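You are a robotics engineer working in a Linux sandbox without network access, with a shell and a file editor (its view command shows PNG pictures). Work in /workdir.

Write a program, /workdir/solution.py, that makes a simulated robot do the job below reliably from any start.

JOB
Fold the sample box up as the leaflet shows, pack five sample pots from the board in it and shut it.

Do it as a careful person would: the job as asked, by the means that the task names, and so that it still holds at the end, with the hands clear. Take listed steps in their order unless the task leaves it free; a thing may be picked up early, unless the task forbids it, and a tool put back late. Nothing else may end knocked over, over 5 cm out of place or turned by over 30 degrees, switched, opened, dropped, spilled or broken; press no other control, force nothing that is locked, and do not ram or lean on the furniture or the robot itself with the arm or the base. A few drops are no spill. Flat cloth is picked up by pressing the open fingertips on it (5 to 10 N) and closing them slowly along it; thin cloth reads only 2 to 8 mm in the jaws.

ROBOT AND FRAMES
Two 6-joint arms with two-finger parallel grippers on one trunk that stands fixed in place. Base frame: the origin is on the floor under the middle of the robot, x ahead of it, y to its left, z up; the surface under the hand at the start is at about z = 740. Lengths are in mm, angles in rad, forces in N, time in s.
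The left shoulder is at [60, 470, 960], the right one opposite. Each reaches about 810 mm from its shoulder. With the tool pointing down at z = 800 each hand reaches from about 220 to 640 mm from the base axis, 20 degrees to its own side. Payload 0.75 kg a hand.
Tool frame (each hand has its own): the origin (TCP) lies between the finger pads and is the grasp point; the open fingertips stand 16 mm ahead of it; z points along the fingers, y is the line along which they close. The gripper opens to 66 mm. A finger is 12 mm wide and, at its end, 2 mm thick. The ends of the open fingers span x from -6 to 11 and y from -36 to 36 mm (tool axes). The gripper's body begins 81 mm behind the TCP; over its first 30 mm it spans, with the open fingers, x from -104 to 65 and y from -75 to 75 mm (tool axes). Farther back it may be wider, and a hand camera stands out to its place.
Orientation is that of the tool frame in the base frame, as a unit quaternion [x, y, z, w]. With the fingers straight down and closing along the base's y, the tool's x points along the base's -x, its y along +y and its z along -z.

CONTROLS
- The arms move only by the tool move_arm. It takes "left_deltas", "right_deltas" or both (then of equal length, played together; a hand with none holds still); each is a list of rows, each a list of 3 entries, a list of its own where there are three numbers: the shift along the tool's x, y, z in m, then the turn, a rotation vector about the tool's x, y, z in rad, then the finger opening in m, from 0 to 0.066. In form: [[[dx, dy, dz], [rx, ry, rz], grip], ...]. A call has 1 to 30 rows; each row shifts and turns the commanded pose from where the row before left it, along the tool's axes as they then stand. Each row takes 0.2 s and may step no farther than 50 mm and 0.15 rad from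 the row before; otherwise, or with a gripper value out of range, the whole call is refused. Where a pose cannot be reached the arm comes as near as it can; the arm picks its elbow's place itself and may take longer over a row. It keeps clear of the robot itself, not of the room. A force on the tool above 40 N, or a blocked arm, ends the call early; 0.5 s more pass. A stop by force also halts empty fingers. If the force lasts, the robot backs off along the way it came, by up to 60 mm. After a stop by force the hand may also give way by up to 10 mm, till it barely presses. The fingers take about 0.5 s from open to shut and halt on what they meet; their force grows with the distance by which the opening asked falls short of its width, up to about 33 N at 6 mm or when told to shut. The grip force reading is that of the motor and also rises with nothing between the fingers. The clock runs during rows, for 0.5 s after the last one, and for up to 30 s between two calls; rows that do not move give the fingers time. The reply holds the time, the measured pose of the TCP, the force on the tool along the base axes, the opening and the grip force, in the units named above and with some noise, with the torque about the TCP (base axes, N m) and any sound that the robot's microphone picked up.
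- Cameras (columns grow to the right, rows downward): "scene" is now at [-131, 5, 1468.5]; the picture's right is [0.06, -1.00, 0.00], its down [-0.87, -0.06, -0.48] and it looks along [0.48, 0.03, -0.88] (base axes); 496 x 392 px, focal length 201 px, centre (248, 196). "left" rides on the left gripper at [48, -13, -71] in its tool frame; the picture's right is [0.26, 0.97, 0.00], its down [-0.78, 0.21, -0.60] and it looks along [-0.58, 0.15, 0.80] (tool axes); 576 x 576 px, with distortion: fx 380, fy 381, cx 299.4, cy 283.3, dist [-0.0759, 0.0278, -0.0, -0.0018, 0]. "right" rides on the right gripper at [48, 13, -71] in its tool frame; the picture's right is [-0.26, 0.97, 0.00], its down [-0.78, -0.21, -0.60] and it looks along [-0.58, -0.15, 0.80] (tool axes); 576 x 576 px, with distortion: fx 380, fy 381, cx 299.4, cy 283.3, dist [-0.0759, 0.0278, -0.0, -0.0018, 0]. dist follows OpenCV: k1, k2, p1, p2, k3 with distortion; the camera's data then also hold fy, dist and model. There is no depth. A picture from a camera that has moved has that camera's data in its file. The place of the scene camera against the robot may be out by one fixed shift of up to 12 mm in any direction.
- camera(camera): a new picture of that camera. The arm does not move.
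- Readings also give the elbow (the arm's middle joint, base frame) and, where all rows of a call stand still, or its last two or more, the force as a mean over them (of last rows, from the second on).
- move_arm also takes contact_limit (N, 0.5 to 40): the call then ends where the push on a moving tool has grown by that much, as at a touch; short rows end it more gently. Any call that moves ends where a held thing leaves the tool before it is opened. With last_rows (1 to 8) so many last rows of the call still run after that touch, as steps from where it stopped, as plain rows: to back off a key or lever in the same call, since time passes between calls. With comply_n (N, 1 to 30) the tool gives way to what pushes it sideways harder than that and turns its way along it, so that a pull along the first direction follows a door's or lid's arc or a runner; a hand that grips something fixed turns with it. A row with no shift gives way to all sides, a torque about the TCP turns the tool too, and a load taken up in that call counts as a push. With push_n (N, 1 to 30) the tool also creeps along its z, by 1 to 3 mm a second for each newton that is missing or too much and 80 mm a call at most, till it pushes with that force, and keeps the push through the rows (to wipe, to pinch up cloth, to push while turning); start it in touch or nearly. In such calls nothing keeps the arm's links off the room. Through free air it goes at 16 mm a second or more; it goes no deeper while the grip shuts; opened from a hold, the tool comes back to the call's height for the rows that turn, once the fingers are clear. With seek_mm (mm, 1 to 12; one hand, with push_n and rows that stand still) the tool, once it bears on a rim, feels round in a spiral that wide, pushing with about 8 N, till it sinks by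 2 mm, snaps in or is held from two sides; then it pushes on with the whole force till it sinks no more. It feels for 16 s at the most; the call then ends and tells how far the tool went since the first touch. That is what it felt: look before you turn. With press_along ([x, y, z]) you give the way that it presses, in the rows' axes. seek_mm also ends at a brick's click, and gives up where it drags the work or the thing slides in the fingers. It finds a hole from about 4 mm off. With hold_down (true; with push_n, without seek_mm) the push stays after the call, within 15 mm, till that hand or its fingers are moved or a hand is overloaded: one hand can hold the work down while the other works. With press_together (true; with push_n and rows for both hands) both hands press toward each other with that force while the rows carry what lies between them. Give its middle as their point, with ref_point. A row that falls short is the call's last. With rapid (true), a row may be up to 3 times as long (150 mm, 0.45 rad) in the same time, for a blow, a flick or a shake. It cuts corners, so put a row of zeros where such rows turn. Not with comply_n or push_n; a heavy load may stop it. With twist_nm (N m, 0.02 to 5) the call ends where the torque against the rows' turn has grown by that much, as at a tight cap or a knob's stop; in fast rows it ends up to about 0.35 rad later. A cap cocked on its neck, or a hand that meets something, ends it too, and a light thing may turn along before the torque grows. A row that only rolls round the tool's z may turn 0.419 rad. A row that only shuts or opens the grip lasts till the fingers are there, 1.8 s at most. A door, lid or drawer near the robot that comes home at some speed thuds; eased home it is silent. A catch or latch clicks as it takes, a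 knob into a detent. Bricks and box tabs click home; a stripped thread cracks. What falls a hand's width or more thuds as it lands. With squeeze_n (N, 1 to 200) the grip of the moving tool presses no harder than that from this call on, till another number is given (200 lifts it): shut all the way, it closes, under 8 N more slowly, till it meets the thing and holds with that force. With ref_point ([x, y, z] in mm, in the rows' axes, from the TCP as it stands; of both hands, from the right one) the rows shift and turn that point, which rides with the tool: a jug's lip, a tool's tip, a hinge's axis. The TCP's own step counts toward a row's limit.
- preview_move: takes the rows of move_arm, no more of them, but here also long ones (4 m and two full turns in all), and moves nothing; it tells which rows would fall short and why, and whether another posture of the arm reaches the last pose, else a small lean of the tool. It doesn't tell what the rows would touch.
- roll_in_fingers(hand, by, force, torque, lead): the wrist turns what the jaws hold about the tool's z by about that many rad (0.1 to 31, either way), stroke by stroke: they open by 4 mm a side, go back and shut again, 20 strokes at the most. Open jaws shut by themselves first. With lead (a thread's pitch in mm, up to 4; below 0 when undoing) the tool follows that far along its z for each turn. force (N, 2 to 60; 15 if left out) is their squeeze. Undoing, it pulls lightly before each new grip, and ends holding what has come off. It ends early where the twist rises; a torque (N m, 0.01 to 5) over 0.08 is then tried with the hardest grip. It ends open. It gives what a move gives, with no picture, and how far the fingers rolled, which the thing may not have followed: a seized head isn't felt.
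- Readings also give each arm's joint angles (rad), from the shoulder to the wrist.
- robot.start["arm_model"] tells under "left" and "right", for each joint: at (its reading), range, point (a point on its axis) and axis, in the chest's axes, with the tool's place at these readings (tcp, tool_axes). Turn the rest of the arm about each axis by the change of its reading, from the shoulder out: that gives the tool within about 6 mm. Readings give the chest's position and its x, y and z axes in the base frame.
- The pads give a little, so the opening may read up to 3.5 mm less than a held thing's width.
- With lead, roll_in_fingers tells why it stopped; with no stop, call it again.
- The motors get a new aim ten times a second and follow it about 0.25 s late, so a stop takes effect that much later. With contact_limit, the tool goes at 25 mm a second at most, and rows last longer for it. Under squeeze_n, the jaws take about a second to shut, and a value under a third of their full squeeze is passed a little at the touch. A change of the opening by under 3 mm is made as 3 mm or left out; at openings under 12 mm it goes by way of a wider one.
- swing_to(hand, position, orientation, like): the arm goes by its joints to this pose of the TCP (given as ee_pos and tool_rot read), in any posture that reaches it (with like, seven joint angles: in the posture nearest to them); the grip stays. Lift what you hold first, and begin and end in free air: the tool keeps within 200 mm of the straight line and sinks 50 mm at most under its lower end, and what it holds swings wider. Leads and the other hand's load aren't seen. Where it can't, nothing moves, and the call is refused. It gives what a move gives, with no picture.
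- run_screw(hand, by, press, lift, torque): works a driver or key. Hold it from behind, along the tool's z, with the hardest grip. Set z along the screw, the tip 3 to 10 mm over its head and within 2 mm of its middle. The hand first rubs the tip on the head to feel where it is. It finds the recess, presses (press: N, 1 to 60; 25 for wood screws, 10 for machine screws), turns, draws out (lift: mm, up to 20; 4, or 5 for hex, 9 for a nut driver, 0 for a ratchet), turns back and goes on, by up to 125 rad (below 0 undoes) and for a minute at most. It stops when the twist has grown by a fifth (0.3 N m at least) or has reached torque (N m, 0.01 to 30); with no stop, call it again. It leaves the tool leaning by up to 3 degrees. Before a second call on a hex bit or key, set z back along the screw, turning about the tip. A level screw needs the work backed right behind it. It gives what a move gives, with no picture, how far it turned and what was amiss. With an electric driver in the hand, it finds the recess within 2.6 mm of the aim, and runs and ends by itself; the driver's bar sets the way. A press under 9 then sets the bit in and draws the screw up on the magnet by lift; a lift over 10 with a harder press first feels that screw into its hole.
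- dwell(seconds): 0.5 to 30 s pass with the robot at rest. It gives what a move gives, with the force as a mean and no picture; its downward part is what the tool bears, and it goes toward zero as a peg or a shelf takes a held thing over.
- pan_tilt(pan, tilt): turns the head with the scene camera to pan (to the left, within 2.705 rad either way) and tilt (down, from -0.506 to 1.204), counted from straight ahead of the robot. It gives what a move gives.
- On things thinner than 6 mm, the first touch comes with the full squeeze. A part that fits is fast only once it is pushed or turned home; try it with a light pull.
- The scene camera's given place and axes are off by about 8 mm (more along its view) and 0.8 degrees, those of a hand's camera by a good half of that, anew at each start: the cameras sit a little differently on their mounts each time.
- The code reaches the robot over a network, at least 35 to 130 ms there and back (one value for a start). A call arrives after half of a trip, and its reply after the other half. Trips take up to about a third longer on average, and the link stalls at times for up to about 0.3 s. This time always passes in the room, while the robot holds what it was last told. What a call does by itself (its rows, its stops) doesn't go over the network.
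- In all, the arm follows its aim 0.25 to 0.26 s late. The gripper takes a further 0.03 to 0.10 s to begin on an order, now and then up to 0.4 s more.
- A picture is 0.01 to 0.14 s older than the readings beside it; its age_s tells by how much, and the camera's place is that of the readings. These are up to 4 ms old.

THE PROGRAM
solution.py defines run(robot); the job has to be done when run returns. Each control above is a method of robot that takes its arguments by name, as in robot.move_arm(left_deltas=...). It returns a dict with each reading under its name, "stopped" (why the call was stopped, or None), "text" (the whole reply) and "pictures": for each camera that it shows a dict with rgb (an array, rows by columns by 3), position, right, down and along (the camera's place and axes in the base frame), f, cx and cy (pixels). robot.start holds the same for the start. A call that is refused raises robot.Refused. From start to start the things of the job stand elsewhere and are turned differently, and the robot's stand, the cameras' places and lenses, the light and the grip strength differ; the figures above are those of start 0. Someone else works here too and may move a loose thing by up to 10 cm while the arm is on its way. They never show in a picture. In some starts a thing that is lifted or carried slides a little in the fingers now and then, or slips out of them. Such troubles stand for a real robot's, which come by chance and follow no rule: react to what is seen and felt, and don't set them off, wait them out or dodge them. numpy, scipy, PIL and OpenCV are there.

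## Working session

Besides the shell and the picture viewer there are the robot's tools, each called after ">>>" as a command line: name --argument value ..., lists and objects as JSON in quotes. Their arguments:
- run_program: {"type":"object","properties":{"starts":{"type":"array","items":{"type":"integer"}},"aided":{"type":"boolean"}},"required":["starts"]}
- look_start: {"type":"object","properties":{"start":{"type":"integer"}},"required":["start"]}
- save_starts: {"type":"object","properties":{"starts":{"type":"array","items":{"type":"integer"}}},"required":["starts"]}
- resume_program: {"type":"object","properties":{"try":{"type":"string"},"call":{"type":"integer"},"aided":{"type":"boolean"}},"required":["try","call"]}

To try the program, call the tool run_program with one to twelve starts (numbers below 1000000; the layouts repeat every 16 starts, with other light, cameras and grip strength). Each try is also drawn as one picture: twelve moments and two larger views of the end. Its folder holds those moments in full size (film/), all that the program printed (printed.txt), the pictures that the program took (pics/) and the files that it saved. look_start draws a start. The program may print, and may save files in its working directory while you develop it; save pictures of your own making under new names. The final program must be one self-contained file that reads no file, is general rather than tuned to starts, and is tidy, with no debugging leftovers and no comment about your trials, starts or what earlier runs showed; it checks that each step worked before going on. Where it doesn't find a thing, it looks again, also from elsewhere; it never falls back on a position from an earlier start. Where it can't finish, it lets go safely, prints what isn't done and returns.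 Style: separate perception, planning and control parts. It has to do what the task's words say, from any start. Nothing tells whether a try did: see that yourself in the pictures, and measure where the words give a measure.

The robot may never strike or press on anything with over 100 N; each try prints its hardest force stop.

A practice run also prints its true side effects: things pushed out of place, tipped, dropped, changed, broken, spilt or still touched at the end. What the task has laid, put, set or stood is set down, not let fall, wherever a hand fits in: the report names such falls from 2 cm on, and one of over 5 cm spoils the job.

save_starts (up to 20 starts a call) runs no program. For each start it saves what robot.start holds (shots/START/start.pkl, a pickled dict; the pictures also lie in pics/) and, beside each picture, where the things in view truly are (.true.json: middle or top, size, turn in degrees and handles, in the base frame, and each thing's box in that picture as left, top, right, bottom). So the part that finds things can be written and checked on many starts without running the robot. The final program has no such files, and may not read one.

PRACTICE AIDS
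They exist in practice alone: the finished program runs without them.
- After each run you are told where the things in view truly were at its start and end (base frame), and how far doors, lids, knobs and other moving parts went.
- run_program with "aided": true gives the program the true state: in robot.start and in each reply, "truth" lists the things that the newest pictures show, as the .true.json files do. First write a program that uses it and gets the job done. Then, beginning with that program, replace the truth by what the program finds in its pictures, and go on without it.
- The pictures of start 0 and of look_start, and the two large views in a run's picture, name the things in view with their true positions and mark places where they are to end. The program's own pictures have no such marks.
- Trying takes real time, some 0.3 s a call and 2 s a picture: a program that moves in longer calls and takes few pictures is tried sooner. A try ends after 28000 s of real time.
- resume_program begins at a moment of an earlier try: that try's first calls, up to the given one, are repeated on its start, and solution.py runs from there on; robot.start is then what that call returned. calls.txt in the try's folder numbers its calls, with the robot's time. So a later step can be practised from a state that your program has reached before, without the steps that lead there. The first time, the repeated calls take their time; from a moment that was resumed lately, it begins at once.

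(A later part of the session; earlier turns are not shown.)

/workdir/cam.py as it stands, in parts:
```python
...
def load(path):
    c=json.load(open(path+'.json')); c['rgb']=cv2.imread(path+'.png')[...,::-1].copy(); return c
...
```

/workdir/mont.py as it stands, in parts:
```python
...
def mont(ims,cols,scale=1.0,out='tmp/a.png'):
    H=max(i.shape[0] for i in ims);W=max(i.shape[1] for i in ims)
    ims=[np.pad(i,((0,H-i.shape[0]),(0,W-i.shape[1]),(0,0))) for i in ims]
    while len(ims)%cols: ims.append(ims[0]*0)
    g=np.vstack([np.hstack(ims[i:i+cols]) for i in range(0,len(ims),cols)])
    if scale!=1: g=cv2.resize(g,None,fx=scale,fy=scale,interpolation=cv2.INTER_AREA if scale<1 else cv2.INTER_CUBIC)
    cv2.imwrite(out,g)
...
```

```bash
cd /workdir && cat mont.py cam.py flatfit.py fing2.py; ls runs/024_start2 runs/024_start2/pics; cat runs/024_start2/calls.txt | cut -c1-150
```

```text
import cv2,numpy as np,glob,sys
def mont(ims,cols,scale=1.0,out='tmp/a.png'):
    H=max(i.shape[0] for i in ims);W=max(i.shape[1] for i in ims)
    ims=[np.pad(i,((0,H-i.shape[0]),(0,W-i.shape[1]),(0,0))) for i in ims]
    while len(ims)%cols: ims.append(ims[0]*0)
    g=np.vstack([np.hstack(ims[i:i+cols]) for i in range(0,len(ims),cols)])
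    if scale!=1: g=cv2.resize(g,None,fx=scale,fy=scale,interpolation=cv2.INTER_AREA if scale<1 else cv2.INTER_CUBIC)
    cv2.imwrite(out,g)
if __name__=='__main__':
    # mont.py run pattern slice cols scale
    run=glob.glob(f'runs/{int(sys.argv[1]):03d}_*')[0]
    fs=sorted(glob.glob(f'{run}/pics/*{sys.argv[2]}.png'))
    fs=eval('fs['+sys.argv[3]+']') if ':' in sys.argv[3] else [fs[int(i)] for i in sys.argv[3].split(',')]
    ims=[]
    for f in fs:
        im=cv2.imread(f)
        if 'scene' in f:
            im=cv2.resize(im[60:300,110:390],(576,494),interpolation=cv2.INTER_CUBIC)
        else: im=im[::-1,::-1].copy()
        im=(255*(im/255.)**0.75).astype(np.uint8)
        cv2.putText(im,f.split('/')[-1][:-4],(5,25),0,0.8,(0,255,255),2); ims.append(im)
    mont(ims,int(sys.argv[4]),float(sys.argv[5]))
import numpy as np, cv2, json
def load(path):
    c=json.load(open(path+'.json')); c['rgb']=cv2.imread(path+'.png')[...,::-1].copy(); return c
def K(c): return np.array([[c['f'],0,c['cx']],[0,c.get('fy',c['f']),c['cy']],[0,0,1.]])
def Rm(c): return np.array([c['right'],c['down'],c['along']],float).T
def rays(c,uv):
    uv=np.array(uv,float).reshape(-1,1,2)
    n=cv2.undistortPointsIter(uv,K(c),np.array(c.get('dist',[0,0,0,0,0]),float),None,None,(3,30,1e-9)).reshape(-1,2)
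    d=np.c_[n,np.ones(len(n))]@Rm(c).T
    return d/np.linalg.norm(d,axis=1)[:,None]
def plane(c,uv,z):
    d=rays(c,uv);p=np.array(c['position'])
    return p+d*((z-p[2])/d[:,2])[:,None]
def proj(c,P):
    P=(np.array(P,float).reshape(-1,3)-c['position'])@Rm(c)
    return cv2.projectPoints(P,np.zeros(3),np.zeros(3),K(c),np.array(c.get('dist',[0,0,0,0,0]),float))[0].reshape(-1,2)
def tri(obs):
    A=np.zeros((3,3));b=np.zeros(3)
    for c,uv in obs:
        d=rays(c,uv)[0];M=np.eye(3)-np.outer(d,d);A+=M;b+=M@c['position']
    return np.linalg.solve(A,b)
import sys; sys.path.insert(0,'dev')
from lib0 import *
import cam as C
half=[(0,-175.6),(39,-175.6),(39,-178.4),(72,-178.4),(72,-175.6),(96.7,-175.6),(98.5,-123.5),(102.4,-123.5),(102.4,-72),(104.2,-72),(104.2,-129.8),(139,-129.8),(148.7,-110),(148.7,-71),(150.8,-71),(150.8,71),(148.5,71),(148.5,108.5),(138.5,128.6),(103.5,128.6),(103.5,72),(101.3,72),(101.3,123.3),(97,123.3),(97,129),(106.5,133),(115.8,140.7),(125.7,153.5),(136.4,174.6),(136.4,239),(96.5,253.8),(96.5,260.6),(90.8,260.6),(79.3,300),(0,300)]
outline=half+[(-x,y) for x,y in half[::-1]][1:-1]
slots=[[(s*38,-69.5),(s*38,-65.5),(s*74,-65.5),(s*74,-69.5)][::s] for s in (1,-1)]
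def samples(polys,step=4):
    P=[];N=[];I=[];k=0
    for poly in polys:
        poly=np.array(poly,float)
        for a,b in zip(poly,np.roll(poly,-1,0)):
            L=np.linalg.norm(b-a);n=int(L//step)
            if L>5:
                for i in range(n): P.append(a+(b-a)*(i+.5)/n);N.append([(b-a)[1]/L,-(b-a)[0]/L]);I.append(k)
            k+=1
    return np.array(P),np.array(N),np.array(I)
def project(c,Pc):
    z=np.maximum(Pc[:,2],1);x=Pc[:,0]/z;y=Pc[:,1]/z;r2=np.minimum(x*x+y*y,2.5)
    k1,k2,p1,p2,_=c.get('dist',[0]*5);f=1+k1*r2+k2*r2*r2
    return np.c_[c['f']*(x*f+2*p1*x*y+p2*(r2+2*x*x))+c['cx'],c.get('fy',c['f'])*(y*f+p1*(r2+2*y*y)+2*p2*x*y)+c['cy']]
def fmask(h):
    m=np.zeros((576,576),np.uint8)
    if h=='left':
        ps=[[(0,0),(110,0),(170,320),(152,360),(0,255)],[(576,20),(560,30),(385,375),(382,420),(576,412)]]
    else:
        ps=[[(0,70),(158,375),(158,420),(0,410)],[(445,0),(385,320),(408,360),(576,260),(576,0)]]
    for p in ps: cv2.fillPoly(m,[575-np.array(p)],1)
    return cv2.dilate(m,np.ones((21,21)))
def fit(c,h,R,t,polys,ranges=(14,10,6,4,3,3)):
    """R,t: box->camera"""
    P,N,I=samples(polys);P3=np.c_[P,np.full(len(P),3.)];N3=np.c_[N,np.zeros(len(P))]
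    g0=cv2.GaussianBlur(c['rgb'].astype(np.float32)@np.array([.4,.6,0],np.float32),(0,0),0.8)+12;g=np.log(g0)
    m=fmask(h)
    def geo(R,t):
        Pc=P3@R.T+t;uv=project(c,Pc);T=np.c_[-N3[:,1],N3[:,0],N3[:,2]]
        d=project(c,Pc+T@R.T*.5)-uv;d/=np.linalg.norm(d,axis=1)[:,None]+1e-9;n=np.c_[d[:,1],-d[:,0]]
        n*=np.sign(((project(c,Pc+N3@R.T*.5)-uv)*n).sum(1))[:,None]
        ok=(Pc[:,2]>30)&(uv>6).all(1)&(uv<569).all(1);ok[ok]&=m[uv[ok,1].astype(int),uv[ok,0].astype(int)]==0
        return Pc,uv,n,ok
    gb=cv2.GaussianBlur(g,(0,0),2.5);gx=cv2.Sobel(gb,-1,1,0);gy=cv2.Sobel(gb,-1,0,1);gx[m>0]=0;gy[m>0]=0
    mag=np.hypot(gx,gy)+0.08;gx/=mag;gy/=mag
    best=(-1e9,)
    for az in np.radians(np.arange(-6,7,2)):
      for ax in np.radians(np.arange(-6,6.1,0.75)):
        for ay in np.radians(np.arange(-6,6.1,0.75)):
            D=expm([ax,ay,az]);Pc,uv,n,ok=geo(D@R,D@t);u=uv[ok].astype(int)
            s=-(gx[u[:,1],u[:,0]]*n[ok,0]+gy[u[:,1],u[:,0]]*n[ok,1]);s=(np.maximum(s,0)**2).sum()
            if s>best[0]: best=(s,D)
    R,t=best[1]@R,best[1]@t
    for rg in ranges:
        Pc,uv,n,ok=geo(R,t);Pc,uv,n=Pc[ok],uv[ok],n[ok]
        o=np.arange(-rg-1,rg+1.01,.5);pr=cv2.remap(g0,(uv[:,:1]+n[:,:1]*o).astype(np.float32),(uv[:,1:]+n[:,1:]*o).astype(np.float32),cv2.INTER_LINEAR)
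        pr/=pr.mean(1)[:,None];d=-(pr[:,2:]-pr[:,:-2]);o=o[1:-1];k=np.argmax((d*np.exp(-.5*(o/rg)**2))[:,1:-1],1)+1;a=np.arange(len(k))
        den=d[a,k-1]-2*d[a,k]+d[a,k+1];off=o[k]+.5*np.clip(.5*(d[a,k-1]-d[a,k+1])/np.minimum(den,-1e-6),-1,1);w0=np.clip(d[a,k]/.05,0,1)*np.where(-(Pc*(N3[ok]@R.T)).sum(1)/np.abs(Pc@R[:,2])>0.1,0.2,1)
        J=np.zeros((len(k),6))
        for i in range(6):
            e=np.zeros(6);e[i]=1e-4 if i<3 else .05
            J[:,i]=((project(c,Pc@expm(e[:3]).T+e[3:])-uv)*n).sum(1)/e[i]
        x=np.zeros(6)
        for it in range(8):
            res=off-J@x;w=w0/(1+(res/(rg/5))**2)
            H=J.T@(J*w[:,None]);x=np.linalg.solve(H+np.diag([1e2]*3+[1e-3]*3),J.T@(w*off))
        D=expm(x[:3]);R=D@R;t=D@t+x[3:]
    sc=((project(c,Pc+N3[ok]@R.T*.5)-project(c,Pc))*n).sum(1)*2
    return R,t,dict(res=res,w=w,I=I[ok],mm=res/sc,uv=uv,cov=np.linalg.inv(H+np.eye(6)*1e-9),P=P[ok],face=-(Pc*(N3[ok]@R.T)).sum(1)/np.abs(Pc@R[:,2]),sc=sc)
def analyse(run,polys):
    L=pickle.load(open(f'runs/{run}/log.pkl','rb'));out=[]
    for e in L:
        if e['kind']!='cam' or e['cam']=='scene': continue
        c=e['pic'];h=e['cam'];T=[t for t in e['truth'] if t['name']=='sample box'][0]
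        B=rz(np.radians(T['yaw']));b0=np.array(T['centre'][:2]+[740.]);Rc=C.Rm(c)
        if c['along'][2]>-0.3: continue
        R,t,info=fit(c,h,Rc.T@B,Rc.T@(b0-c['position']),polys)
        Rt=B@R.T;pt=b0-Rt@t
        out.append(dict(h=h,Rt=Rt,pt=pt,c=c,info=info,r=e['r'],R=R,t=t))
        pm,Rm=pose(e['r'],h);D=Rt@Rc.T;tip=D@(pm+Rm[:,2]*16-c['position'])+pt
        if 0:print(h[0],'rot',np.degrees(logm(D)),'cam',pt-c['position'],'tip',tip-pm-Rm[:,2]*16,'n',int(info['w'].sum()),len(info['w']),'rms %.2f'%np.median(abs(info['res'])),np.degrees(joints(e['r'],h)).round())
    return out
if __name__=='__main__':
    out=analyse(sys.argv[1],[outline]+slots);pickle.dump(out,open('tmp/fit'+sys.argv[1][:3]+'.pkl','wb'))
from flatfit import *
from mont import mont
from scipy.optimize import least_squares
np.set_printoptions(precision=2,suppress=True,linewidth=200)
NOM={}
for h,s in (('left',-1),('right',1)):
    a=unit([-0.58,-s*0.15,0.80]);r=np.array([-s*0.26,0.97,0]);r=unit(r-a*(a@r));NOM[h]=(np.array([48,s*13,-71.]),np.c_[r,np.cross(a,r),a])
def feat(c):
    g=np.log(cv2.GaussianBlur(c['rgb'].astype(np.float32),(0,0),0.8)+10)
    return np.dstack([g[...,1],3*(g[...,0]-g[...,2])])
def edges(sh,gap):
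    xa,xb,sa,sb,so,y0,sy,zb=sh;th=0
    P=[];T=[];K=[]
    for s in (1,-1):
        y=s*(gap/2+y0)
        A=np.array([xa,y,16]);B=np.array([xb,y,16+zb]);Bo=B+[0,s*th,0]
        for k,(a,b,n) in enumerate([(A+np.array([-sa,s*sy,-1])*30,A,15),(A,B,8),(Bo,Bo+np.array([sb,s*so,-1])*25,15)]):
            t=(np.arange(n)+1)/(n+1);P.append(a+(b-a)*t[:,None]);T.append(np.tile(unit(b-a)*s,(n,1)));K+= [k]*n
    return np.vstack(P),np.vstack(T),np.array(K)
def geo(c,mp,mR,x,P,T):
    R=expm(np.radians(x[3:]))@mR;p=mp+x[:3]
    uv=project(c,(P-p)@R);d=project(c,(P+T*.2-p)@R)-uv;d/=np.linalg.norm(d,axis=1)[:,None]
    return uv,np.c_[d[:,1],-d[:,0]]
def look(F,uv): return cv2.remap(F,uv[...,0].astype(np.float32),uv[...,1].astype(np.float32),cv2.INTER_LINEAR,borderMode=cv2.BORDER_REPLICATE)
def meas(F,uv,n,rg):
    o=np.arange(-rg-1,rg+1.01,.5);pr=look(F,uv[:,None]+n[:,None]*o[None,:,None])
    d=np.linalg.norm(pr[:,2:]-pr[:,:-2],axis=2);o=o[1:-1];k=np.argmax((d*np.exp(-.5*(o/rg)**2))[:,1:-1],1)+1;a=np.arange(len(k))
    den=d[a,k-1]-2*d[a,k]+d[a,k+1];off=o[k]+.5*np.clip(.5*(d[a,k-1]-d[a,k+1])/np.minimum(den,-1e-6),-1,1)
    return uv+n*off[:,None],np.clip(d[a,k]/.1,0,1)
D=[]
for s in range(16):
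    S=pickle.load(open(f'shots/{s}/start.pkl','rb'))
    for h in HANDS:
        c=S['pictures'][h];p,R=pose(S,h);D.append(dict(s=s,h=h,c=c,F=feat(c),mp=R.T@(c['position']-p),mR=R.T@C.Rm(c),x=np.zeros(6),gap=66.))
for h in HANDS: print(h,np.mean([d['mp'] for d in D if d['h']==h],0),np.std([d['mp'] for d in D if d['h']==h],0),np.round(np.mean([d['mR'] for d in D if d['h']==h],0),4).tolist(),np.degrees(np.std([logm(d['mR']@NOM[h][1].T) for d in D if d['h']==h],0)))
sh=np.array([-2,9,.17,.25,.3,0,0,0])
for rnd in range(3):
  P,T,K=edges(sh,66)
  for d in D:
    if rnd<2:
        uv,n=geo(d['c'],d['mp'],d['mR'],np.zeros(6),P,T)
        g=np.mgrid[-14:14.1:1,-12:12.1:1,-14:14.1:2].reshape(3,-1).T@d['mR'].T
        U=project(d['c'],((P[None]-d['mp']-g[:,None])@d['mR']).reshape(-1,3)).reshape(len(g),-1,2)
        Fb=cv2.GaussianBlur(d['F'],(0,0),1.5);df=look(Fb,U+n*3)-look(Fb,U-n*3)
        sc=np.minimum(np.linalg.norm(df,axis=2),.5).mean(1);d['x']=np.r_[g[np.argmax(sc)],0,0,0]
  for rg in (8,5,3):
    P,T,K=edges(sh,66)
    for d in D:
        uv,d['n']=geo(d['c'],d['mp'],d['mR'],d['x'],P,T);d['m'],d['w']=meas(d['F'],uv,d['n'],rg)
    def res(z):
        P,T,K=edges(z[:8],66);out=[]
        for i,d in enumerate(D):
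            x=z[8+6*i:14+6*i];uv=project(d['c'],(P-d['mp']-x[:3])@expm(np.radians(x[3:]))@d['mR'])
            out+=[((uv-d['m'])*d['n']).sum(1)*d['w'],x/[4,4,4,.3,.3,.3]]
        return np.concatenate(out)
    sp=np.zeros((len(D)*(len(P)+6),8+6*len(D)));sp[:,:8]=1
    for i in range(len(D)): sp[i*(len(P)+6):(i+1)*(len(P)+6),8+6*i:14+6*i]=1
    r=least_squares(res,np.r_[sh,np.concatenate([d['x'] for d in D])],loss='soft_l1',jac_sparsity=sp,x_scale='jac',max_nfev=30);sh=r.x[:8]
    for i,d in enumerate(D): d['x']=r.x[8+6*i:14+6*i];d['e']=np.median(abs(r.fun.reshape(len(D),-1)[i]))
  print(np.round(sh,3),r.cost)
for d in D[18:24]: print(d['s'],d['h'],d['x'],d['x'][:3]@d['mR'],round(d['e'],2))
for k in (0,1): print(np.mean([d['x'] for d in D[k::2]],0),np.std([d['x'] for d in D[k::2]],0))
ims=[]
for d in D[18:24]:
    im=(255*(d['c']['rgb'][...,::-1]/255.)**.6).astype(np.uint8).copy();im=cv2.resize(im,None,fx=1.3,fy=1.3)
    for u in geo(d['c'],d['mp'],d['mR'],d['x'],*edges(sh,66)[:2])[0]: cv2.circle(im,tuple((u*1.3+.5).astype(int)),1,(0,255,0),-1)
    ims.append(im[::-1,::-1][200:600])
mont(ims,2)
runs/024_start2:
calls.txt
film
film.png
log.pkl
pics
printed.txt
solution.py

runs/024_start2/pics:
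000_left.json
000_left.png
000_right.json
000_right.png
000_scene.json
000_scene.png
004_scene.json
004_scene.png
006_left.json
006_left.png
009_left.json
009_left.png
012_left.json
012_left.png
016_right.json
016_right.png
018_right.json
018_right.png
021_right.json
021_right.png
023_right.json
023_right.png
1 4.8 s move_arm
2 6.6 s move_arm
3 6.7 s camera
4 10.7 s move_arm
5 10.8 s camera
6 13.8 s move_arm
7 13.9 s camera
8 19.1 s move_arm
9 19.2 s camera
10 23.2 s move_arm
11 26.8 s move_arm
12 26.9 s camera
13 28.9 s move_arm
14 29.0 s camera
15 32.0 s move_arm
16 32.1 s camera
17 35.0 s move_arm
18 35.2 s camera
```

```bash
cd /workdir && cat > mm.py <<'E'
import cv2,numpy as np,glob,sys
from mont import mont
# mm.py folder slice cols scale : all pictures of a run, in order
run=glob.glob(f'runs/{sys.argv[1]}*')[0]
fs=sorted(glob.glob(f'{run}/pics/*.png'))
fs=eval('fs['+sys.argv[2]+']') if ':' in sys.argv[2] else [fs[int(i)] for i in sys.argv[2].split(',')]
ims=[]
for f in fs:
    im=cv2.imread(f)
    if 'scene' not in f: im=im[::-1,::-1].copy()
    im=(255*(im/255.)**0.8).astype(np.uint8)
    cv2.putText(im,f.split('/')[-1][:-4],(5,25),0,0.8,(0,255,255),2); ims.append(im)
mont(ims,int(sys.argv[3]),float(sys.argv[4]))
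E
python3 mm.py 024_start2 3: 4 0.75
```

```text
(no output)
```

View /workdir/tmp/a.png

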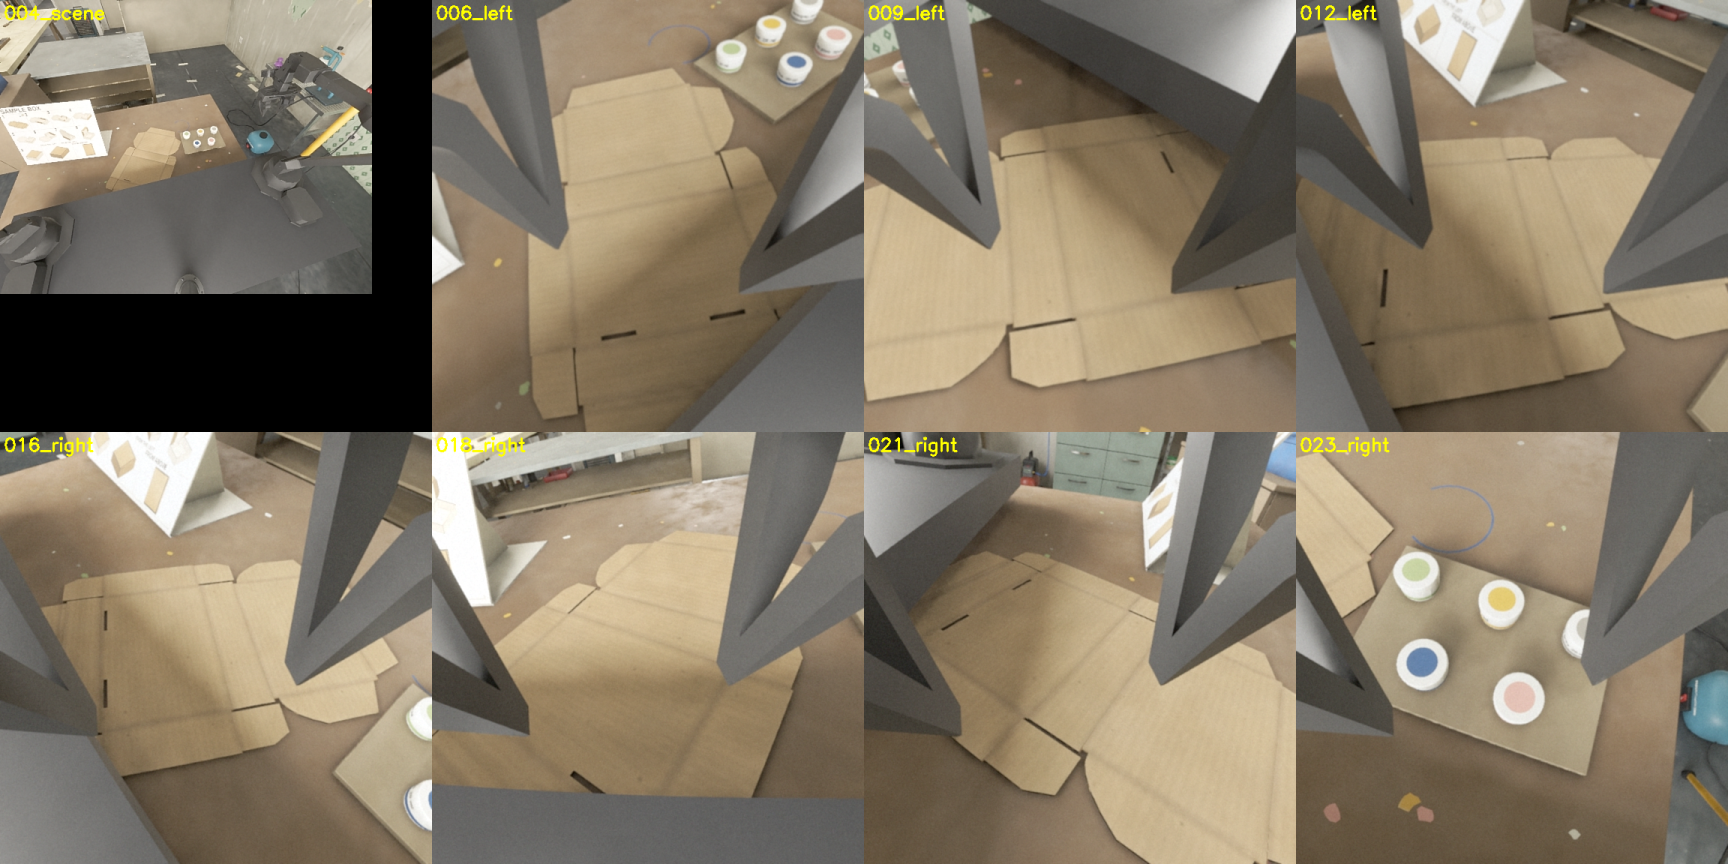

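```bash
cd /workdir && python3 -c "
import pickle
for s in (0,1,2):
  L=pickle.load(open(f'runs/024_start{s}/log.pkl','rb'))
  for e in L:
    for t in e['truth']:
        if 'leaflet' in t['name']: print(s,e['camera'],t);break
print(L[0]['keys']);print({k:v for k,v in L[1]['picture'].items() if k!='rgb'})
print([t for t in L[1]['truth'] if 'inner' in t['name'] or t['name']=='sample box'])
"
```

```text
0 left {'name': 'box leaflet', 'centre': [708.0, 427.0, 873.0], 'size': [420.0, 193.0, 265.0], 'yaw': -76.0, 'tilt': 0, 'foot_top_z': [740.0, 1005.0]}
2 scene {'name': 'box leaflet', 'centre': [566.0, 495.0, 873.0], 'size': [420.0, 193.0, 265.0], 'yaw': -96.0, 'tilt': 0, 'foot_top_z': [740.0, 1005.0]}
2 right {'name': 'box leaflet', 'centre': [566.0, 495.0, 873.0], 'size': [420.0, 193.0, 265.0], 'yaw': -96.0, 'tilt': 0, 'foot_top_z': [740.0, 1005.0]}
['stopped', 'text', 'taken', 'truth', 'pictures']
{'position': array([ 222.3,  160.7, 1045.1]), 'right': array([0.6378, 0.7679, 0.0592]), 'down': array([ 0.6928, -0.6056,  0.3913]), 'along': array([ 0.3363, -0.2085, -0.9183]), 'f': 380.0, 'cx': 299.4, 'cy': 283.3, 'fy': 381.0, 'dist': array([-0.0759,  0.0278, -0.    , -0.0018,  0.    ]), 'model': 'radial', 'age_s': 0.025}
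[{'name': 'sample box', 'centre': [295.0, 114.0, 741.0], 'size': [203.0, 148.0, 3.0], 'yaw': -119.0, 'tilt': 0, 'foot_top_z': [740.0, 743.0]}, {'name': 'sample box inner wall', 'centre': [161.0, 189.0, 741.0], 'handles': [[147.0, 197.0, 741.0]], 'moves': 'turns', 'axis': [0.49, 0.87, 0.0], 'pivot': [182.0, 177.0, 741.0], 'now': -0.0, 'shut_open': [90.0, 0.0]}]
```

>>> run_program --starts '[3,4,5,6,7,8,9,10,11,12,13,14]' --aided true

```text
start 3: the program ran to its end; ended at 28 s after 14 calls; force stops 0; side effects: none; picture: runs/025_start3/film.png
truly, at the start (base frame, mm): sample box middle [341.0, 211.0, 741.0], turned -88.0 degrees; sample pot middle [330.0, -129.0, 761.0], turned 37.0 degrees; sample box inside top [342.0, 211.0, 743.0], turned -88.0 degrees; sample pot middle [283.0, -58.0, 761.0], turned 71.0 degrees; sample pot middle [373.0, -50.0, 761.0], turned 54.0 degrees; sample pot middle [377.0, -200.0, 761.0], turned 3.0 degrees; sample pot middle [420.0, -121.0, 761.0], turned 20.0 degrees; board middle [363.0, -107.0, 744.0], turned 33.0 degrees; sample box right side middle [344.0, 85.0, 741.0], turned to 0.0 degrees (shut 90.0, open 0.0); sample box right front ear middle [244.0, 82.0, 741.0], turned to -0.0 degrees (shut 90.0, open 0.0); sample box front wall middle [242.0, 208.0, 741.0], turned to -0.0 degrees (shut 90.0, open 0.0); sample box right back ear middle [442.0, 88.0, 741.0], turned to 0.0 degrees (shut 90.0, open 0.0); sample box back wall middle [439.0, 214.0, 741.0], turned to -0.0 degrees (shut 90.0, open 0.0); sample box left side middle [337.0, 337.0, 741.0], turned to 0.0 degrees (shut 90.0, open 0.0); sample box left front ear middle [237.0, 334.0, 741.0], turned to -0.0 degrees (shut 90.0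, open 0.0); sample box right lid wing middle [539.0, 101.0, 741.0], turned to 0.0 degrees (shut 90.0, open 0.0)
truly, at the end (base frame, mm): sample box middle [341.0, 211.0, 741.0], turned -88.0 degrees; sample pot middle [330.0, -129.0, 761.0], turned 37.0 degrees; sample box inside top [342.0, 211.0, 743.0], turned -88.0 degrees; sample pot middle [283.0, -58.0, 761.0], turned 71.0 degrees; sample pot middle [373.0, -50.0, 761.0], turned 54.0 degrees; sample pot middle [377.0, -200.0, 761.0], turned 3.0 degrees; sample pot middle [420.0, -121.0, 761.0], turned 20.0 degrees; board middle [363.0, -107.0, 744.0], turned 33.0 degrees; sample box right front ear middle [244.0, 82.0, 741.0], turned to -0.0 degrees (shut 90.0, open 0.0); sample box right side middle [344.0, 85.0, 741.0], turned to 0.0 degrees (shut 90.0, open 0.0); sample box right back ear middle [442.0, 88.0, 741.0], turned to 0.0 degrees (shut 90.0, open 0.0); sample box left front ear middle [237.0, 334.0, 741.0], turned to -0.0 degrees (shut 90.0, open 0.0); sample box left side middle [337.0, 337.0, 741.0], turned to 0.0 degrees (shut 90.0, open 0.0); sample box left back ear middle [435.0, 340.0, 741.0], turned to 0.0 degrees (shut 90.0, open 0.0); sample box right lid wing middle [539.0, 101.0, 741.0], turned to 0.0 degrees (shut 90.0, open 0.0); sample box front wall middle [242.0, 208.0, 741.0], turned to -0.0 degrees (shut 90.0, open 0.0)
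truly, parts that move: sample box right side turns from 90 (shut) to 0 (open) degrees: 0 at the start, 0 to 0 on the way, 0 at the end; sample box right front ear turns from 90 (shut) to 0 (open) degrees: -0 at the start, -0 to -0 on the way, -0 at the end; sample box front wall turns from 90 (shut) to 0 (open) degrees: -0 at the start, -0 to -0 on the way, -0 at the end; sample box right back ear turns from 90 (shut) to 0 (open) degrees: 0 at the start, 0 to 0 on the way, 0 at the end; sample box back wall turns from 90 (shut) to 0 (open) degrees: -0 at the start, -0 to -0 on the way, -0 at the end; sample box left side turns from 90 (shut) to 0 (open) degrees: 0 at the start, 0 to 0 on the way, 0 at the end; sample box left front ear turns from 90 (shut) to 0 (open) degrees: -0 at the start, -0 to -0 on the way, -0 at the end; sample box right lid wing turns from 90 (shut) to 0 (open) degrees: 0 at the start, 0 to 0 on the way, 0 at the end
left [-44.   7. 102.  -1.  86.  -5.] True
left [-21.  14. 103.  -0.  63. 107.] True
left [ -54.   24.   87.    0.   69. -105.] True
left [ -31.    8.  112.   -5.   35. -179.] False
right [69. nan nan nan nan nan] False
right [75. nan nan nan nan nan] False
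right [ 57.  44.  57.   2.  64. -53.] True
right [54. 22. 89.  1. 84.  4.] True

start 4: the program ran to its end; ended at 28 s after 14 calls; force stops 0; side effects: none; picture: runs/025_start4/film.png
truly, at the start (base frame, mm): sample box middle [350.0, 170.0, 741.0], turned -4.0 degrees; sample pot middle [398.0, -191.0, 761.0], turned 113.0 degrees; sample box inside top [350.0, 171.0, 743.0], turned -4.0 degrees; sample pot middle [347.0, -258.0, 761.0], turned 147.0 degrees; sample pot middle [295.0, -326.0, 761.0], turned -179.0 degrees; sample pot middle [257.0, -244.0, 761.0], turned 164.0 degrees; sample pot middle [309.0, -176.0, 761.0], turned 130.0 degrees; sample box inner wall middle [339.0, 16.0, 741.0], turned to -0.0 degrees (shut 90.0, open 0.0); sample box wall top middle [341.0, 43.0, 741.0], turned to -0.0 degrees (shut 90.0, open 0.0); sample box front wall middle [343.0, 71.0, 741.0], turned to -0.0 degrees (shut 90.0, open 0.0); sample box right front ear middle [468.0, 61.0, 741.0], turned to -0.0 degrees (shut 90.0, open 0.0); sample box left front ear middle [217.0, 80.0, 741.0], turned to -0.0 degrees (shut 90.0, open 0.0); sample box right side middle [476.0, 160.0, 741.0], turned to 0.0 degrees (shut 90.0, open 0.0); board middle [315.0, -234.0, 744.0], turned 143.0 degrees; sample box left side middle [224.0, 179.0, 741.0], turned to 0.0 degrees (shut 90.0, open 0.0); sample box back wall middle [358.0, 268.0, 741.0], turned to -0.0 degrees (shut 90.0, open 0.0)
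truly, at the end (base frame, mm): sample box middle [350.0, 170.0, 741.0], turned -4.0 degrees; sample pot middle [398.0, -191.0, 761.0], turned 113.0 degrees; sample box inside top [350.0, 171.0, 743.0], turned -4.0 degrees; sample pot middle [347.0, -258.0, 761.0], turned 147.0 degrees; sample pot middle [295.0, -326.0, 761.0], turned -179.0 degrees; sample pot middle [257.0, -244.0, 761.0], turned 164.0 degrees; sample pot middle [309.0, -176.0, 761.0], turned 130.0 degrees; board middle [315.0, -234.0, 744.0], turned 143.0 degrees; sample box left lid wing middle [250.0, 373.0, 741.0], turned to 0.0 degrees (shut 90.0, open 0.0); sample box lid flap middle [372.0, 450.0, 741.0], turned to 0.0 degrees (shut 90.0, open 0.0); sample box lid middle [365.0, 361.0, 741.0], turned to 0.0 degrees (shut 90.0, open 0.0); sample box inner wall middle [339.0, 16.0, 741.0], turned to -0.0 degrees (shut 90.0, open 0.0); sample box left back ear middle [232.0, 277.0, 741.0], turned to 0.0 degrees (shut 90.0, open 0.0); sample box wall top middle [341.0, 43.0, 741.0], turned to -0.0 degrees (shut 90.0, open 0.0); sample box back wall middle [358.0, 268.0, 741.0], turned to -0.0 degrees (shut 90.0, open 0.0); sample box left front ear middle [217.0, 80.0, 741.0], turned to -0.0 degrees (shut 90.0, open 0.0)
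truly, parts that move: sample box inner wall turns from 90 (shut) to 0 (open) degrees: -0 at the start, -0 to -0 on the way, -0 at the end; sample box wall top turns from 90 (shut) to 0 (open) degrees: -0 at the start, -0 to -0 on the way, -0 at the end; sample box front wall turns from 90 (shut) to 0 (open) degrees: -0 at the start, -0 to -0 on the way, -0 at the end; sample box right front ear turns from 90 (shut) to 0 (open) degrees: -0 at the start, -0 to -0 on the way, -0 at the end; sample box left front ear turns from 90 (shut) to 0 (open) degrees: -0 at the start, -0 to -0 on the way, -0 at the end; sample box right side turns from 90 (shut) to 0 (open) degrees: 0 at the start, 0 to 0 on the way, 0 at the end; sample box left side turns from 90 (shut) to 0 (open) degrees: 0 at the start, 0 to 0 on the way, 0 at the end; sample box back wall turns from 90 (shut) to 0 (open) degrees: -0 at the start, -0 to -0 on the way, -0 at the end
left [-47.   3. 107.  -1.  85.  -5.] True
left [-23.  11. 107.  -0.  61. 108.] True
left [ -57.   21.   93.    0.   66. -106.] True
left [ -34.    5.  116.   -6.   34. -178.] False
right [71. nan nan nan nan nan] False
right [77. nan nan nan nan nan] False
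right [ 59.  41.  63.   2.  61. -53.] True
right [ 47.   2. 117.   1.  76.   5.] True

start 5: the program ran to its end; ended at 34 s after 16 calls; force stops 0; side effects: none; picture: runs/025_start5/film.png
truly, at the start (base frame, mm): sample box middle [301.0, 221.0, 741.0], turned 27.0 degrees; sample pot middle [240.0, -67.0, 761.0], turned 65.0 degrees; sample box inside top [300.0, 222.0, 743.0], turned 27.0 degrees; sample pot middle [318.0, -219.0, 761.0], turned -3.0 degrees; sample pot middle [370.0, -144.0, 761.0], turned 14.0 degrees; sample pot middle [331.0, -69.0, 761.0], turned 48.0 degrees; sample pot middle [279.0, -143.0, 761.0], turned 31.0 degrees; board middle [315.0, -125.0, 744.0], turned 27.0 degrees; sample box inner wall middle [370.0, 84.0, 741.0], turned to -0.0 degrees (shut 90.0, open 0.0); sample box left front ear middle [234.0, 75.0, 741.0], turned to -0.0 degrees (shut 90.0, open 0.0); sample box left side middle [188.0, 164.0, 741.0], turned to 0.0 degrees (shut 90.0, open 0.0); sample box front wall middle [345.0, 133.0, 741.0], turned to -0.0 degrees (shut 90.0, open 0.0); sample box wall top middle [358.0, 108.0, 741.0], turned to -0.0 degrees (shut 90.0, open 0.0); sample box back wall middle [256.0, 309.0, 741.0], turned to -0.0 degrees (shut 90.0, open 0.0); sample box right front ear middle [458.0, 189.0, 741.0], turned to -0.0 degrees (shut 90.0, open 0.0); sample box right side middle [413.0, 278.0, 741.0], turned to 0.0 degrees (shut 90.0, open 0.0)
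truly, at the end (base frame, mm): sample box middle [301.0, 221.0, 741.0], turned 27.0 degrees; sample pot middle [240.0, -67.0, 761.0], turned 65.0 degrees; sample box inside top [300.0, 222.0, 743.0], turned 27.0 degrees; sample pot middle [318.0, -219.0, 761.0], turned -3.0 degrees; sample pot middle [370.0, -144.0, 761.0], turned 14.0 degrees; sample pot middle [331.0, -69.0, 761.0], turned 48.0 degrees; sample pot middle [279.0, -143.0, 761.0], turned 31.0 degrees; board middle [315.0, -125.0, 744.0], turned 27.0 degrees; sample box left front ear middle [234.0, 75.0, 741.0], turned to -0.0 degrees (shut 90.0, open 0.0); sample box right lid wing middle [315.0, 447.0, 741.0], turned to 0.0 degrees (shut 90.0, open 0.0); sample box lid flap middle [173.0, 472.0, 741.0], turned to 0.0 degrees (shut 90.0, open 0.0); sample box lid middle [213.0, 392.0, 741.0], turned to -0.0 degrees (shut 90.0, open 0.0); sample box inner wall middle [370.0, 84.0, 741.0], turned to -0.0 degrees (shut 90.0, open 0.0); sample box right back ear middle [368.0, 366.0, 741.0], turned to 0.0 degrees (shut 90.0, open 0.0); sample box back wall middle [256.0, 309.0, 741.0], turned to -0.0 degrees (shut 90.0, open 0.0); sample box wall top middle [358.0, 108.0, 741.0], turned to -0.0 degrees (shut 90.0, open 0.0)
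truly, parts that move: sample box inner wall turns from 90 (shut) to 0 (open) degrees: -0 at the start, -0 to -0 on the way, -0 at the end; sample box left front ear turns from 90 (shut) to 0 (open) degrees: -0 at the start, -0 to -0 on the way, -0 at the end; sample box left side turns from 90 (shut) to 0 (open) degrees: 0 at the start, 0 to 0 on the way, 0 at the end; sample box front wall turns from 90 (shut) to 0 (open) degrees: -0 at the start, -0 to -0 on the way, -0 at the end; sample box wall top turns from 90 (shut) to 0 (open) degrees: -0 at the start, -0 to -0 on the way, -0 at the end; sample box back wall turns from 90 (shut) to 0 (open) degrees: -0 at the start, -0 to -0 on the way, -0 at the end; sample box right front ear turns from 90 (shut) to 0 (open) degrees: -0 at the start, -0 to -0 on the way, -0 at the end; sample box right side turns from 90 (shut) to 0 (open) degrees: 0 at the start, 0 to 0 on the way, 0 at the end
left [-51. -12. 124.  -2.  83.  -7.] True
left [-21.  -2. 125.  -0.  57. 113.] True
left [ -63.    8.  112.    0.   60. -109.] True
left [ -33.   -9.  133.   -8.   32. -174.] True
right [77. nan nan nan nan nan] False
right [83. nan nan nan nan nan] False
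right [ 66.  46.  54.   2.  65. -53.] True
right [ 58.  14. 101.   1.  80.   4.] True

start 6: the program ran to its end; ended at 28 s after 14 calls; force stops 0; side effects: none; picture: runs/025_start6/film.png
truly, at the start (base frame, mm): sample box middle [370.0, 232.0, 741.0], turned -65.0 degrees; sample pot middle [491.0, -49.0, 761.0], turned -165.0 degrees; sample box inside top [371.0, 233.0, 743.0], turned -65.0 degrees; sample pot middle [404.0, -22.0, 761.0], turned 178.0 degrees; sample pot middle [506.0, -132.0, 761.0], turned -131.0 degrees; sample pot middle [420.0, -105.0, 761.0], turned -148.0 degrees; sample pot middle [475.0, 35.0, 761.0], turned 161.0 degrees; sample box right front ear middle [333.0, 76.0, 741.0], turned to -0.0 degrees (shut 90.0, open 0.0); sample box front wall middle [280.0, 190.0, 741.0], turned to -0.0 degrees (shut 90.0, open 0.0); sample box wall top middle [255.0, 178.0, 741.0], turned to -0.0 degrees (shut 90.0, open 0.0); sample box inner wall middle [230.0, 167.0, 741.0], turned to -0.0 degrees (shut 90.0, open 0.0); sample box right side middle [424.0, 118.0, 741.0], turned to 0.0 degrees (shut 90.0, open 0.0); sample box left front ear middle [225.0, 304.0, 741.0], turned to -0.0 degrees (shut 90.0, open 0.0); sample box right back ear middle [512.0, 161.0, 741.0], turned to 0.0 degrees (shut 90.0, open 0.0); sample box back wall middle [459.0, 275.0, 741.0], turned to -0.0 degrees (shut 90.0, open 0.0); sample box left side middle [316.0, 346.0, 741.0], turned to 0.0 degrees (shut 90.0, open 0.0)
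truly, at the end (base frame, mm): sample box middle [370.0, 232.0, 741.0], turned -65.0 degrees; sample pot middle [491.0, -49.0, 761.0], turned -165.0 degrees; sample box inside top [371.0, 233.0, 743.0], turned -65.0 degrees; sample pot middle [404.0, -22.0, 761.0], turned 178.0 degrees; sample pot middle [506.0, -132.0, 761.0], turned -131.0 degrees; sample pot middle [420.0, -105.0, 761.0], turned -148.0 degrees; sample pot middle [475.0, 35.0, 761.0], turned 161.0 degrees; board middle [451.0, -56.0, 744.0], turned -169.0 degrees; sample box right front ear middle [333.0, 76.0, 741.0], turned to -0.0 degrees (shut 90.0, open 0.0); sample box right side middle [424.0, 118.0, 741.0], turned to 0.0 degrees (shut 90.0, open 0.0); sample box left side middle [316.0, 346.0, 741.0], turned to 0.0 degrees (shut 90.0, open 0.0); sample box right back ear middle [512.0, 161.0, 741.0], turned to 0.0 degrees (shut 90.0, open 0.0); sample box left back ear middle [405.0, 388.0, 741.0], turned to 0.0 degrees (shut 90.0, open 0.0); sample box left front ear middle [225.0, 304.0, 741.0], turned to -0.0 degrees (shut 90.0, open 0.0); sample box wall top middle [255.0, 178.0, 741.0], turned to -0.0 degrees (shut 90.0, open 0.0); sample box front wall middle [280.0, 190.0, 741.0], turned to -0.0 degrees (shut 90.0, open 0.0)
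truly, parts that move: sample box right front ear turns from 90 (shut) to 0 (open) degrees: -0 at the start, -0 to -0 on the way, -0 at the end; sample box front wall turns from 90 (shut) to 0 (open) degrees: -0 at the start, -0 to -0 on the way, -0 at the end; sample box wall top turns from 90 (shut) to 0 (open) degrees: -0 at the start, -0 to -0 on the way, -0 at the end; sample box inner wall turns from 90 (shut) to 0 (open) degrees: -0 at the start, -0 to -0 on the way, -0 at the end; sample box right side turns from 90 (shut) to 0 (open) degrees: 0 at the start, 0 to 0 on the way, 0 at the end; sample box left front ear turns from 90 (shut) to 0 (open) degrees: -0 at the start, -0 to -0 on the way, -0 at the end; sample box right back ear turns from 90 (shut) to 0 (open) degrees: 0 at the start, 0 to 0 on the way, 0 at the end; sample box back wall turns from 90 (shut) to 0 (open) degrees: -0 at the start, -0 to -0 on the way, -0 at the end
left [-38.   7. 103.  -1.  86.  -5.] True
left [-15.  14. 103.  -0.  63. 107.] True
left [ -48.   24.   87.    0.   68. -105.] True
left [ -25.    8.  112.   -5.   35. -179.] False
right [68. nan nan nan nan nan] False
right [74. nan nan nan nan nan] False
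right [ 57.  60.  26.   2.  79. -52.] True
right [ 49.  46.  46.   1. 102.   3.] True

start 7: the program ran to its end; ended at 24 s after 12 calls; force stops 0; side effects: none; picture: runs/025_start7/film.png
truly, at the start (base frame, mm): sample box middle [404.0, 277.0, 741.0], turned -96.0 degrees; sample pot middle [378.0, 3.0, 761.0], turned -148.0 degrees; sample box inside top [405.0, 277.0, 743.0], turned -96.0 degrees; sample pot middle [453.0, -127.0, 761.0], turned -97.0 degrees; sample pot middle [453.0, -37.0, 761.0], turned -114.0 degrees; sample pot middle [528.0, -77.0, 761.0], turned -80.0 degrees; sample pot middle [378.0, -87.0, 761.0], turned -131.0 degrees; sample box front wall middle [305.0, 288.0, 741.0], turned to -0.0 degrees (shut 90.0, open 0.0); sample box wall top middle [278.0, 291.0, 741.0], turned to -0.0 degrees (shut 90.0, open 0.0); sample box right side middle [389.0, 151.0, 741.0], turned to 0.0 degrees (shut 90.0, open 0.0); sample box inner wall middle [251.0, 294.0, 741.0], turned to -0.0 degrees (shut 90.0, open 0.0); sample box right front ear middle [290.0, 163.0, 741.0], turned to -0.0 degrees (shut 90.0, open 0.0); sample box back wall middle [502.0, 266.0, 741.0], turned to -0.0 degrees (shut 90.0, open 0.0); sample box left side middle [418.0, 402.0, 741.0], turned to 0.0 degrees (shut 90.0, open 0.0); sample box left front ear middle [318.0, 413.0, 741.0], turned to -0.0 degrees (shut 90.0, open 0.0); sample box right back ear middle [487.0, 140.0, 741.0], turned to 0.0 degrees (shut 90.0, open 0.0)
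truly, at the end (base frame, mm): sample box middle [404.0, 277.0, 741.0], turned -96.0 degrees; sample pot middle [378.0, 3.0, 761.0], turned -148.0 degrees; sample box inside top [405.0, 277.0, 743.0], turned -96.0 degrees; sample pot middle [453.0, -127.0, 761.0], turned -97.0 degrees; sample pot middle [453.0, -37.0, 761.0], turned -114.0 degrees; sample pot middle [528.0, -77.0, 761.0], turned -80.0 degrees; sample pot middle [378.0, -87.0, 761.0], turned -131.0 degrees; board middle [434.0, -72.0, 744.0], turned -118.0 degrees; sample box right side middle [389.0, 151.0, 741.0], turned to 0.0 degrees (shut 90.0, open 0.0); sample box left front ear middle [318.0, 413.0, 741.0], turned to -0.0 degrees (shut 90.0, open 0.0); sample box right back ear middle [487.0, 140.0, 741.0], turned to 0.0 degrees (shut 90.0, open 0.0); sample box right front ear middle [290.0, 163.0, 741.0], turned to -0.0 degrees (shut 90.0, open 0.0); sample box left side middle [418.0, 402.0, 741.0], turned to 0.0 degrees (shut 90.0, open 0.0); sample box inner wall middle [251.0, 294.0, 741.0], turned to -0.0 degrees (shut 90.0, open 0.0); sample box wall top middle [278.0, 291.0, 741.0], turned to -0.0 degrees (shut 90.0, open 0.0); sample box front wall middle [305.0, 288.0, 741.0], turned to -0.0 degrees (shut 90.0, open 0.0)
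truly, parts that move: sample box front wall turns from 90 (shut) to 0 (open) degrees: -0 at the start, -0 to -0 on the way, -0 at the end; sample box wall top turns from 90 (shut) to 0 (open) degrees: -0 at the start, -0 to -0 on the way, -0 at the end; sample box right side turns from 90 (shut) to 0 (open) degrees: 0 at the start, 0 to 0 on the way, 0 at the end; sample box inner wall turns from 90 (shut) to 0 (open) degrees: -0 at the start, -0 to -0 on the way, -0 at the end; sample box right front ear turns from 90 (shut) to 0 (open) degrees: -0 at the start, -0 to -0 on the way, -0 at the end; sample box back wall turns from 90 (shut) to 0 (open) degrees: -0 at the start, -0 to -0 on the way, -0 at the end; sample box left side turns from 90 (shut) to 0 (open) degrees: 0 at the start, 0 to 0 on the way, 0 at the end; sample box left front ear turns from 90 (shut) to 0 (open) degrees: -0 at the start, -0 to -0 on the way, -0 at the end
left [-32.  10.  98.  -1.  87.  -5.] True
left [-11.  18.  98.  -0.  65. 106.] True
left [ -42.   28.   81.    0.   71. -104.] True
left [ -20.   12.  107.   -5.   37. -180.] False
right [66. nan nan nan nan nan] False
right [71. nan nan nan nan nan] False
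right [56. nan nan nan nan nan] False
right [50. 40. 58.  1. 97.  3.] True

start 8: the program ran to its end; ended at 33 s after 16 calls; force stops 0; side effects: none; picture: runs/025_start8/film.png
truly, at the start (base frame, mm): sample box middle [294.0, 197.0, 741.0], turned -63.0 degrees; sample pot middle [339.0, -145.0, 761.0], turned -89.0 degrees; sample box inside top [296.0, 197.0, 743.0], turned -63.0 degrees; sample pot middle [490.0, -148.0, 761.0], turned -38.0 degrees; sample pot middle [417.0, -192.0, 761.0], turned -72.0 degrees; sample pot middle [412.0, -101.0, 761.0], turned -55.0 degrees; sample pot middle [485.0, -57.0, 761.0], turned -21.0 degrees; sample box back wall middle [383.0, 241.0, 741.0], turned to -0.0 degrees (shut 90.0, open 0.0); sample box right back ear middle [439.0, 128.0, 741.0], turned to 0.0 degrees (shut 90.0, open 0.0); sample box right side middle [351.0, 84.0, 741.0], turned to 0.0 degrees (shut 90.0, open 0.0); board middle [433.0, -136.0, 744.0], turned -59.0 degrees; sample box lid middle [466.0, 283.0, 741.0], turned to -0.0 degrees (shut 90.0, open 0.0); sample box right lid wing middle [521.0, 181.0, 741.0], turned to 0.0 degrees (shut 90.0, open 0.0); sample box front wall middle [206.0, 153.0, 741.0], turned to -0.0 degrees (shut 90.0, open 0.0); sample box right front ear middle [261.0, 39.0, 741.0], turned to -0.0 degrees (shut 90.0, open 0.0); sample box left back ear middle [326.0, 353.0, 741.0], turned to 0.0 degrees (shut 90.0, open 0.0)
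truly, at the end (base frame, mm): sample box middle [294.0, 197.0, 741.0], turned -63.0 degrees; sample pot middle [339.0, -145.0, 761.0], turned -89.0 degrees; sample box inside top [296.0, 197.0, 743.0], turned -63.0 degrees; sample pot middle [490.0, -148.0, 761.0], turned -38.0 degrees; sample pot middle [417.0, -192.0, 761.0], turned -72.0 degrees; sample pot middle [412.0, -101.0, 761.0], turned -55.0 degrees; sample pot middle [485.0, -57.0, 761.0], turned -21.0 degrees; board middle [433.0, -136.0, 744.0], turned -59.0 degrees; sample box right front ear middle [261.0, 39.0, 741.0], turned to -0.0 degrees (shut 90.0, open 0.0); sample box right side middle [351.0, 84.0, 741.0], turned to 0.0 degrees (shut 90.0, open 0.0); sample box left back ear middle [326.0, 353.0, 741.0], turned to 0.0 degrees (shut 90.0, open 0.0); sample box left side middle [238.0, 310.0, 741.0], turned to 0.0 degrees (shut 90.0, open 0.0); sample box left lid wing middle [417.0, 387.0, 741.0], turned to 0.0 degrees (shut 90.0, open 0.0); sample box right back ear middle [439.0, 128.0, 741.0], turned to 0.0 degrees (shut 90.0, open 0.0); sample box left front ear middle [149.0, 265.0, 741.0], turned to -0.0 degrees (shut 90.0, open 0.0); sample box front wall middle [206.0, 153.0, 741.0], turned to -0.0 degrees (shut 90.0, open 0.0)
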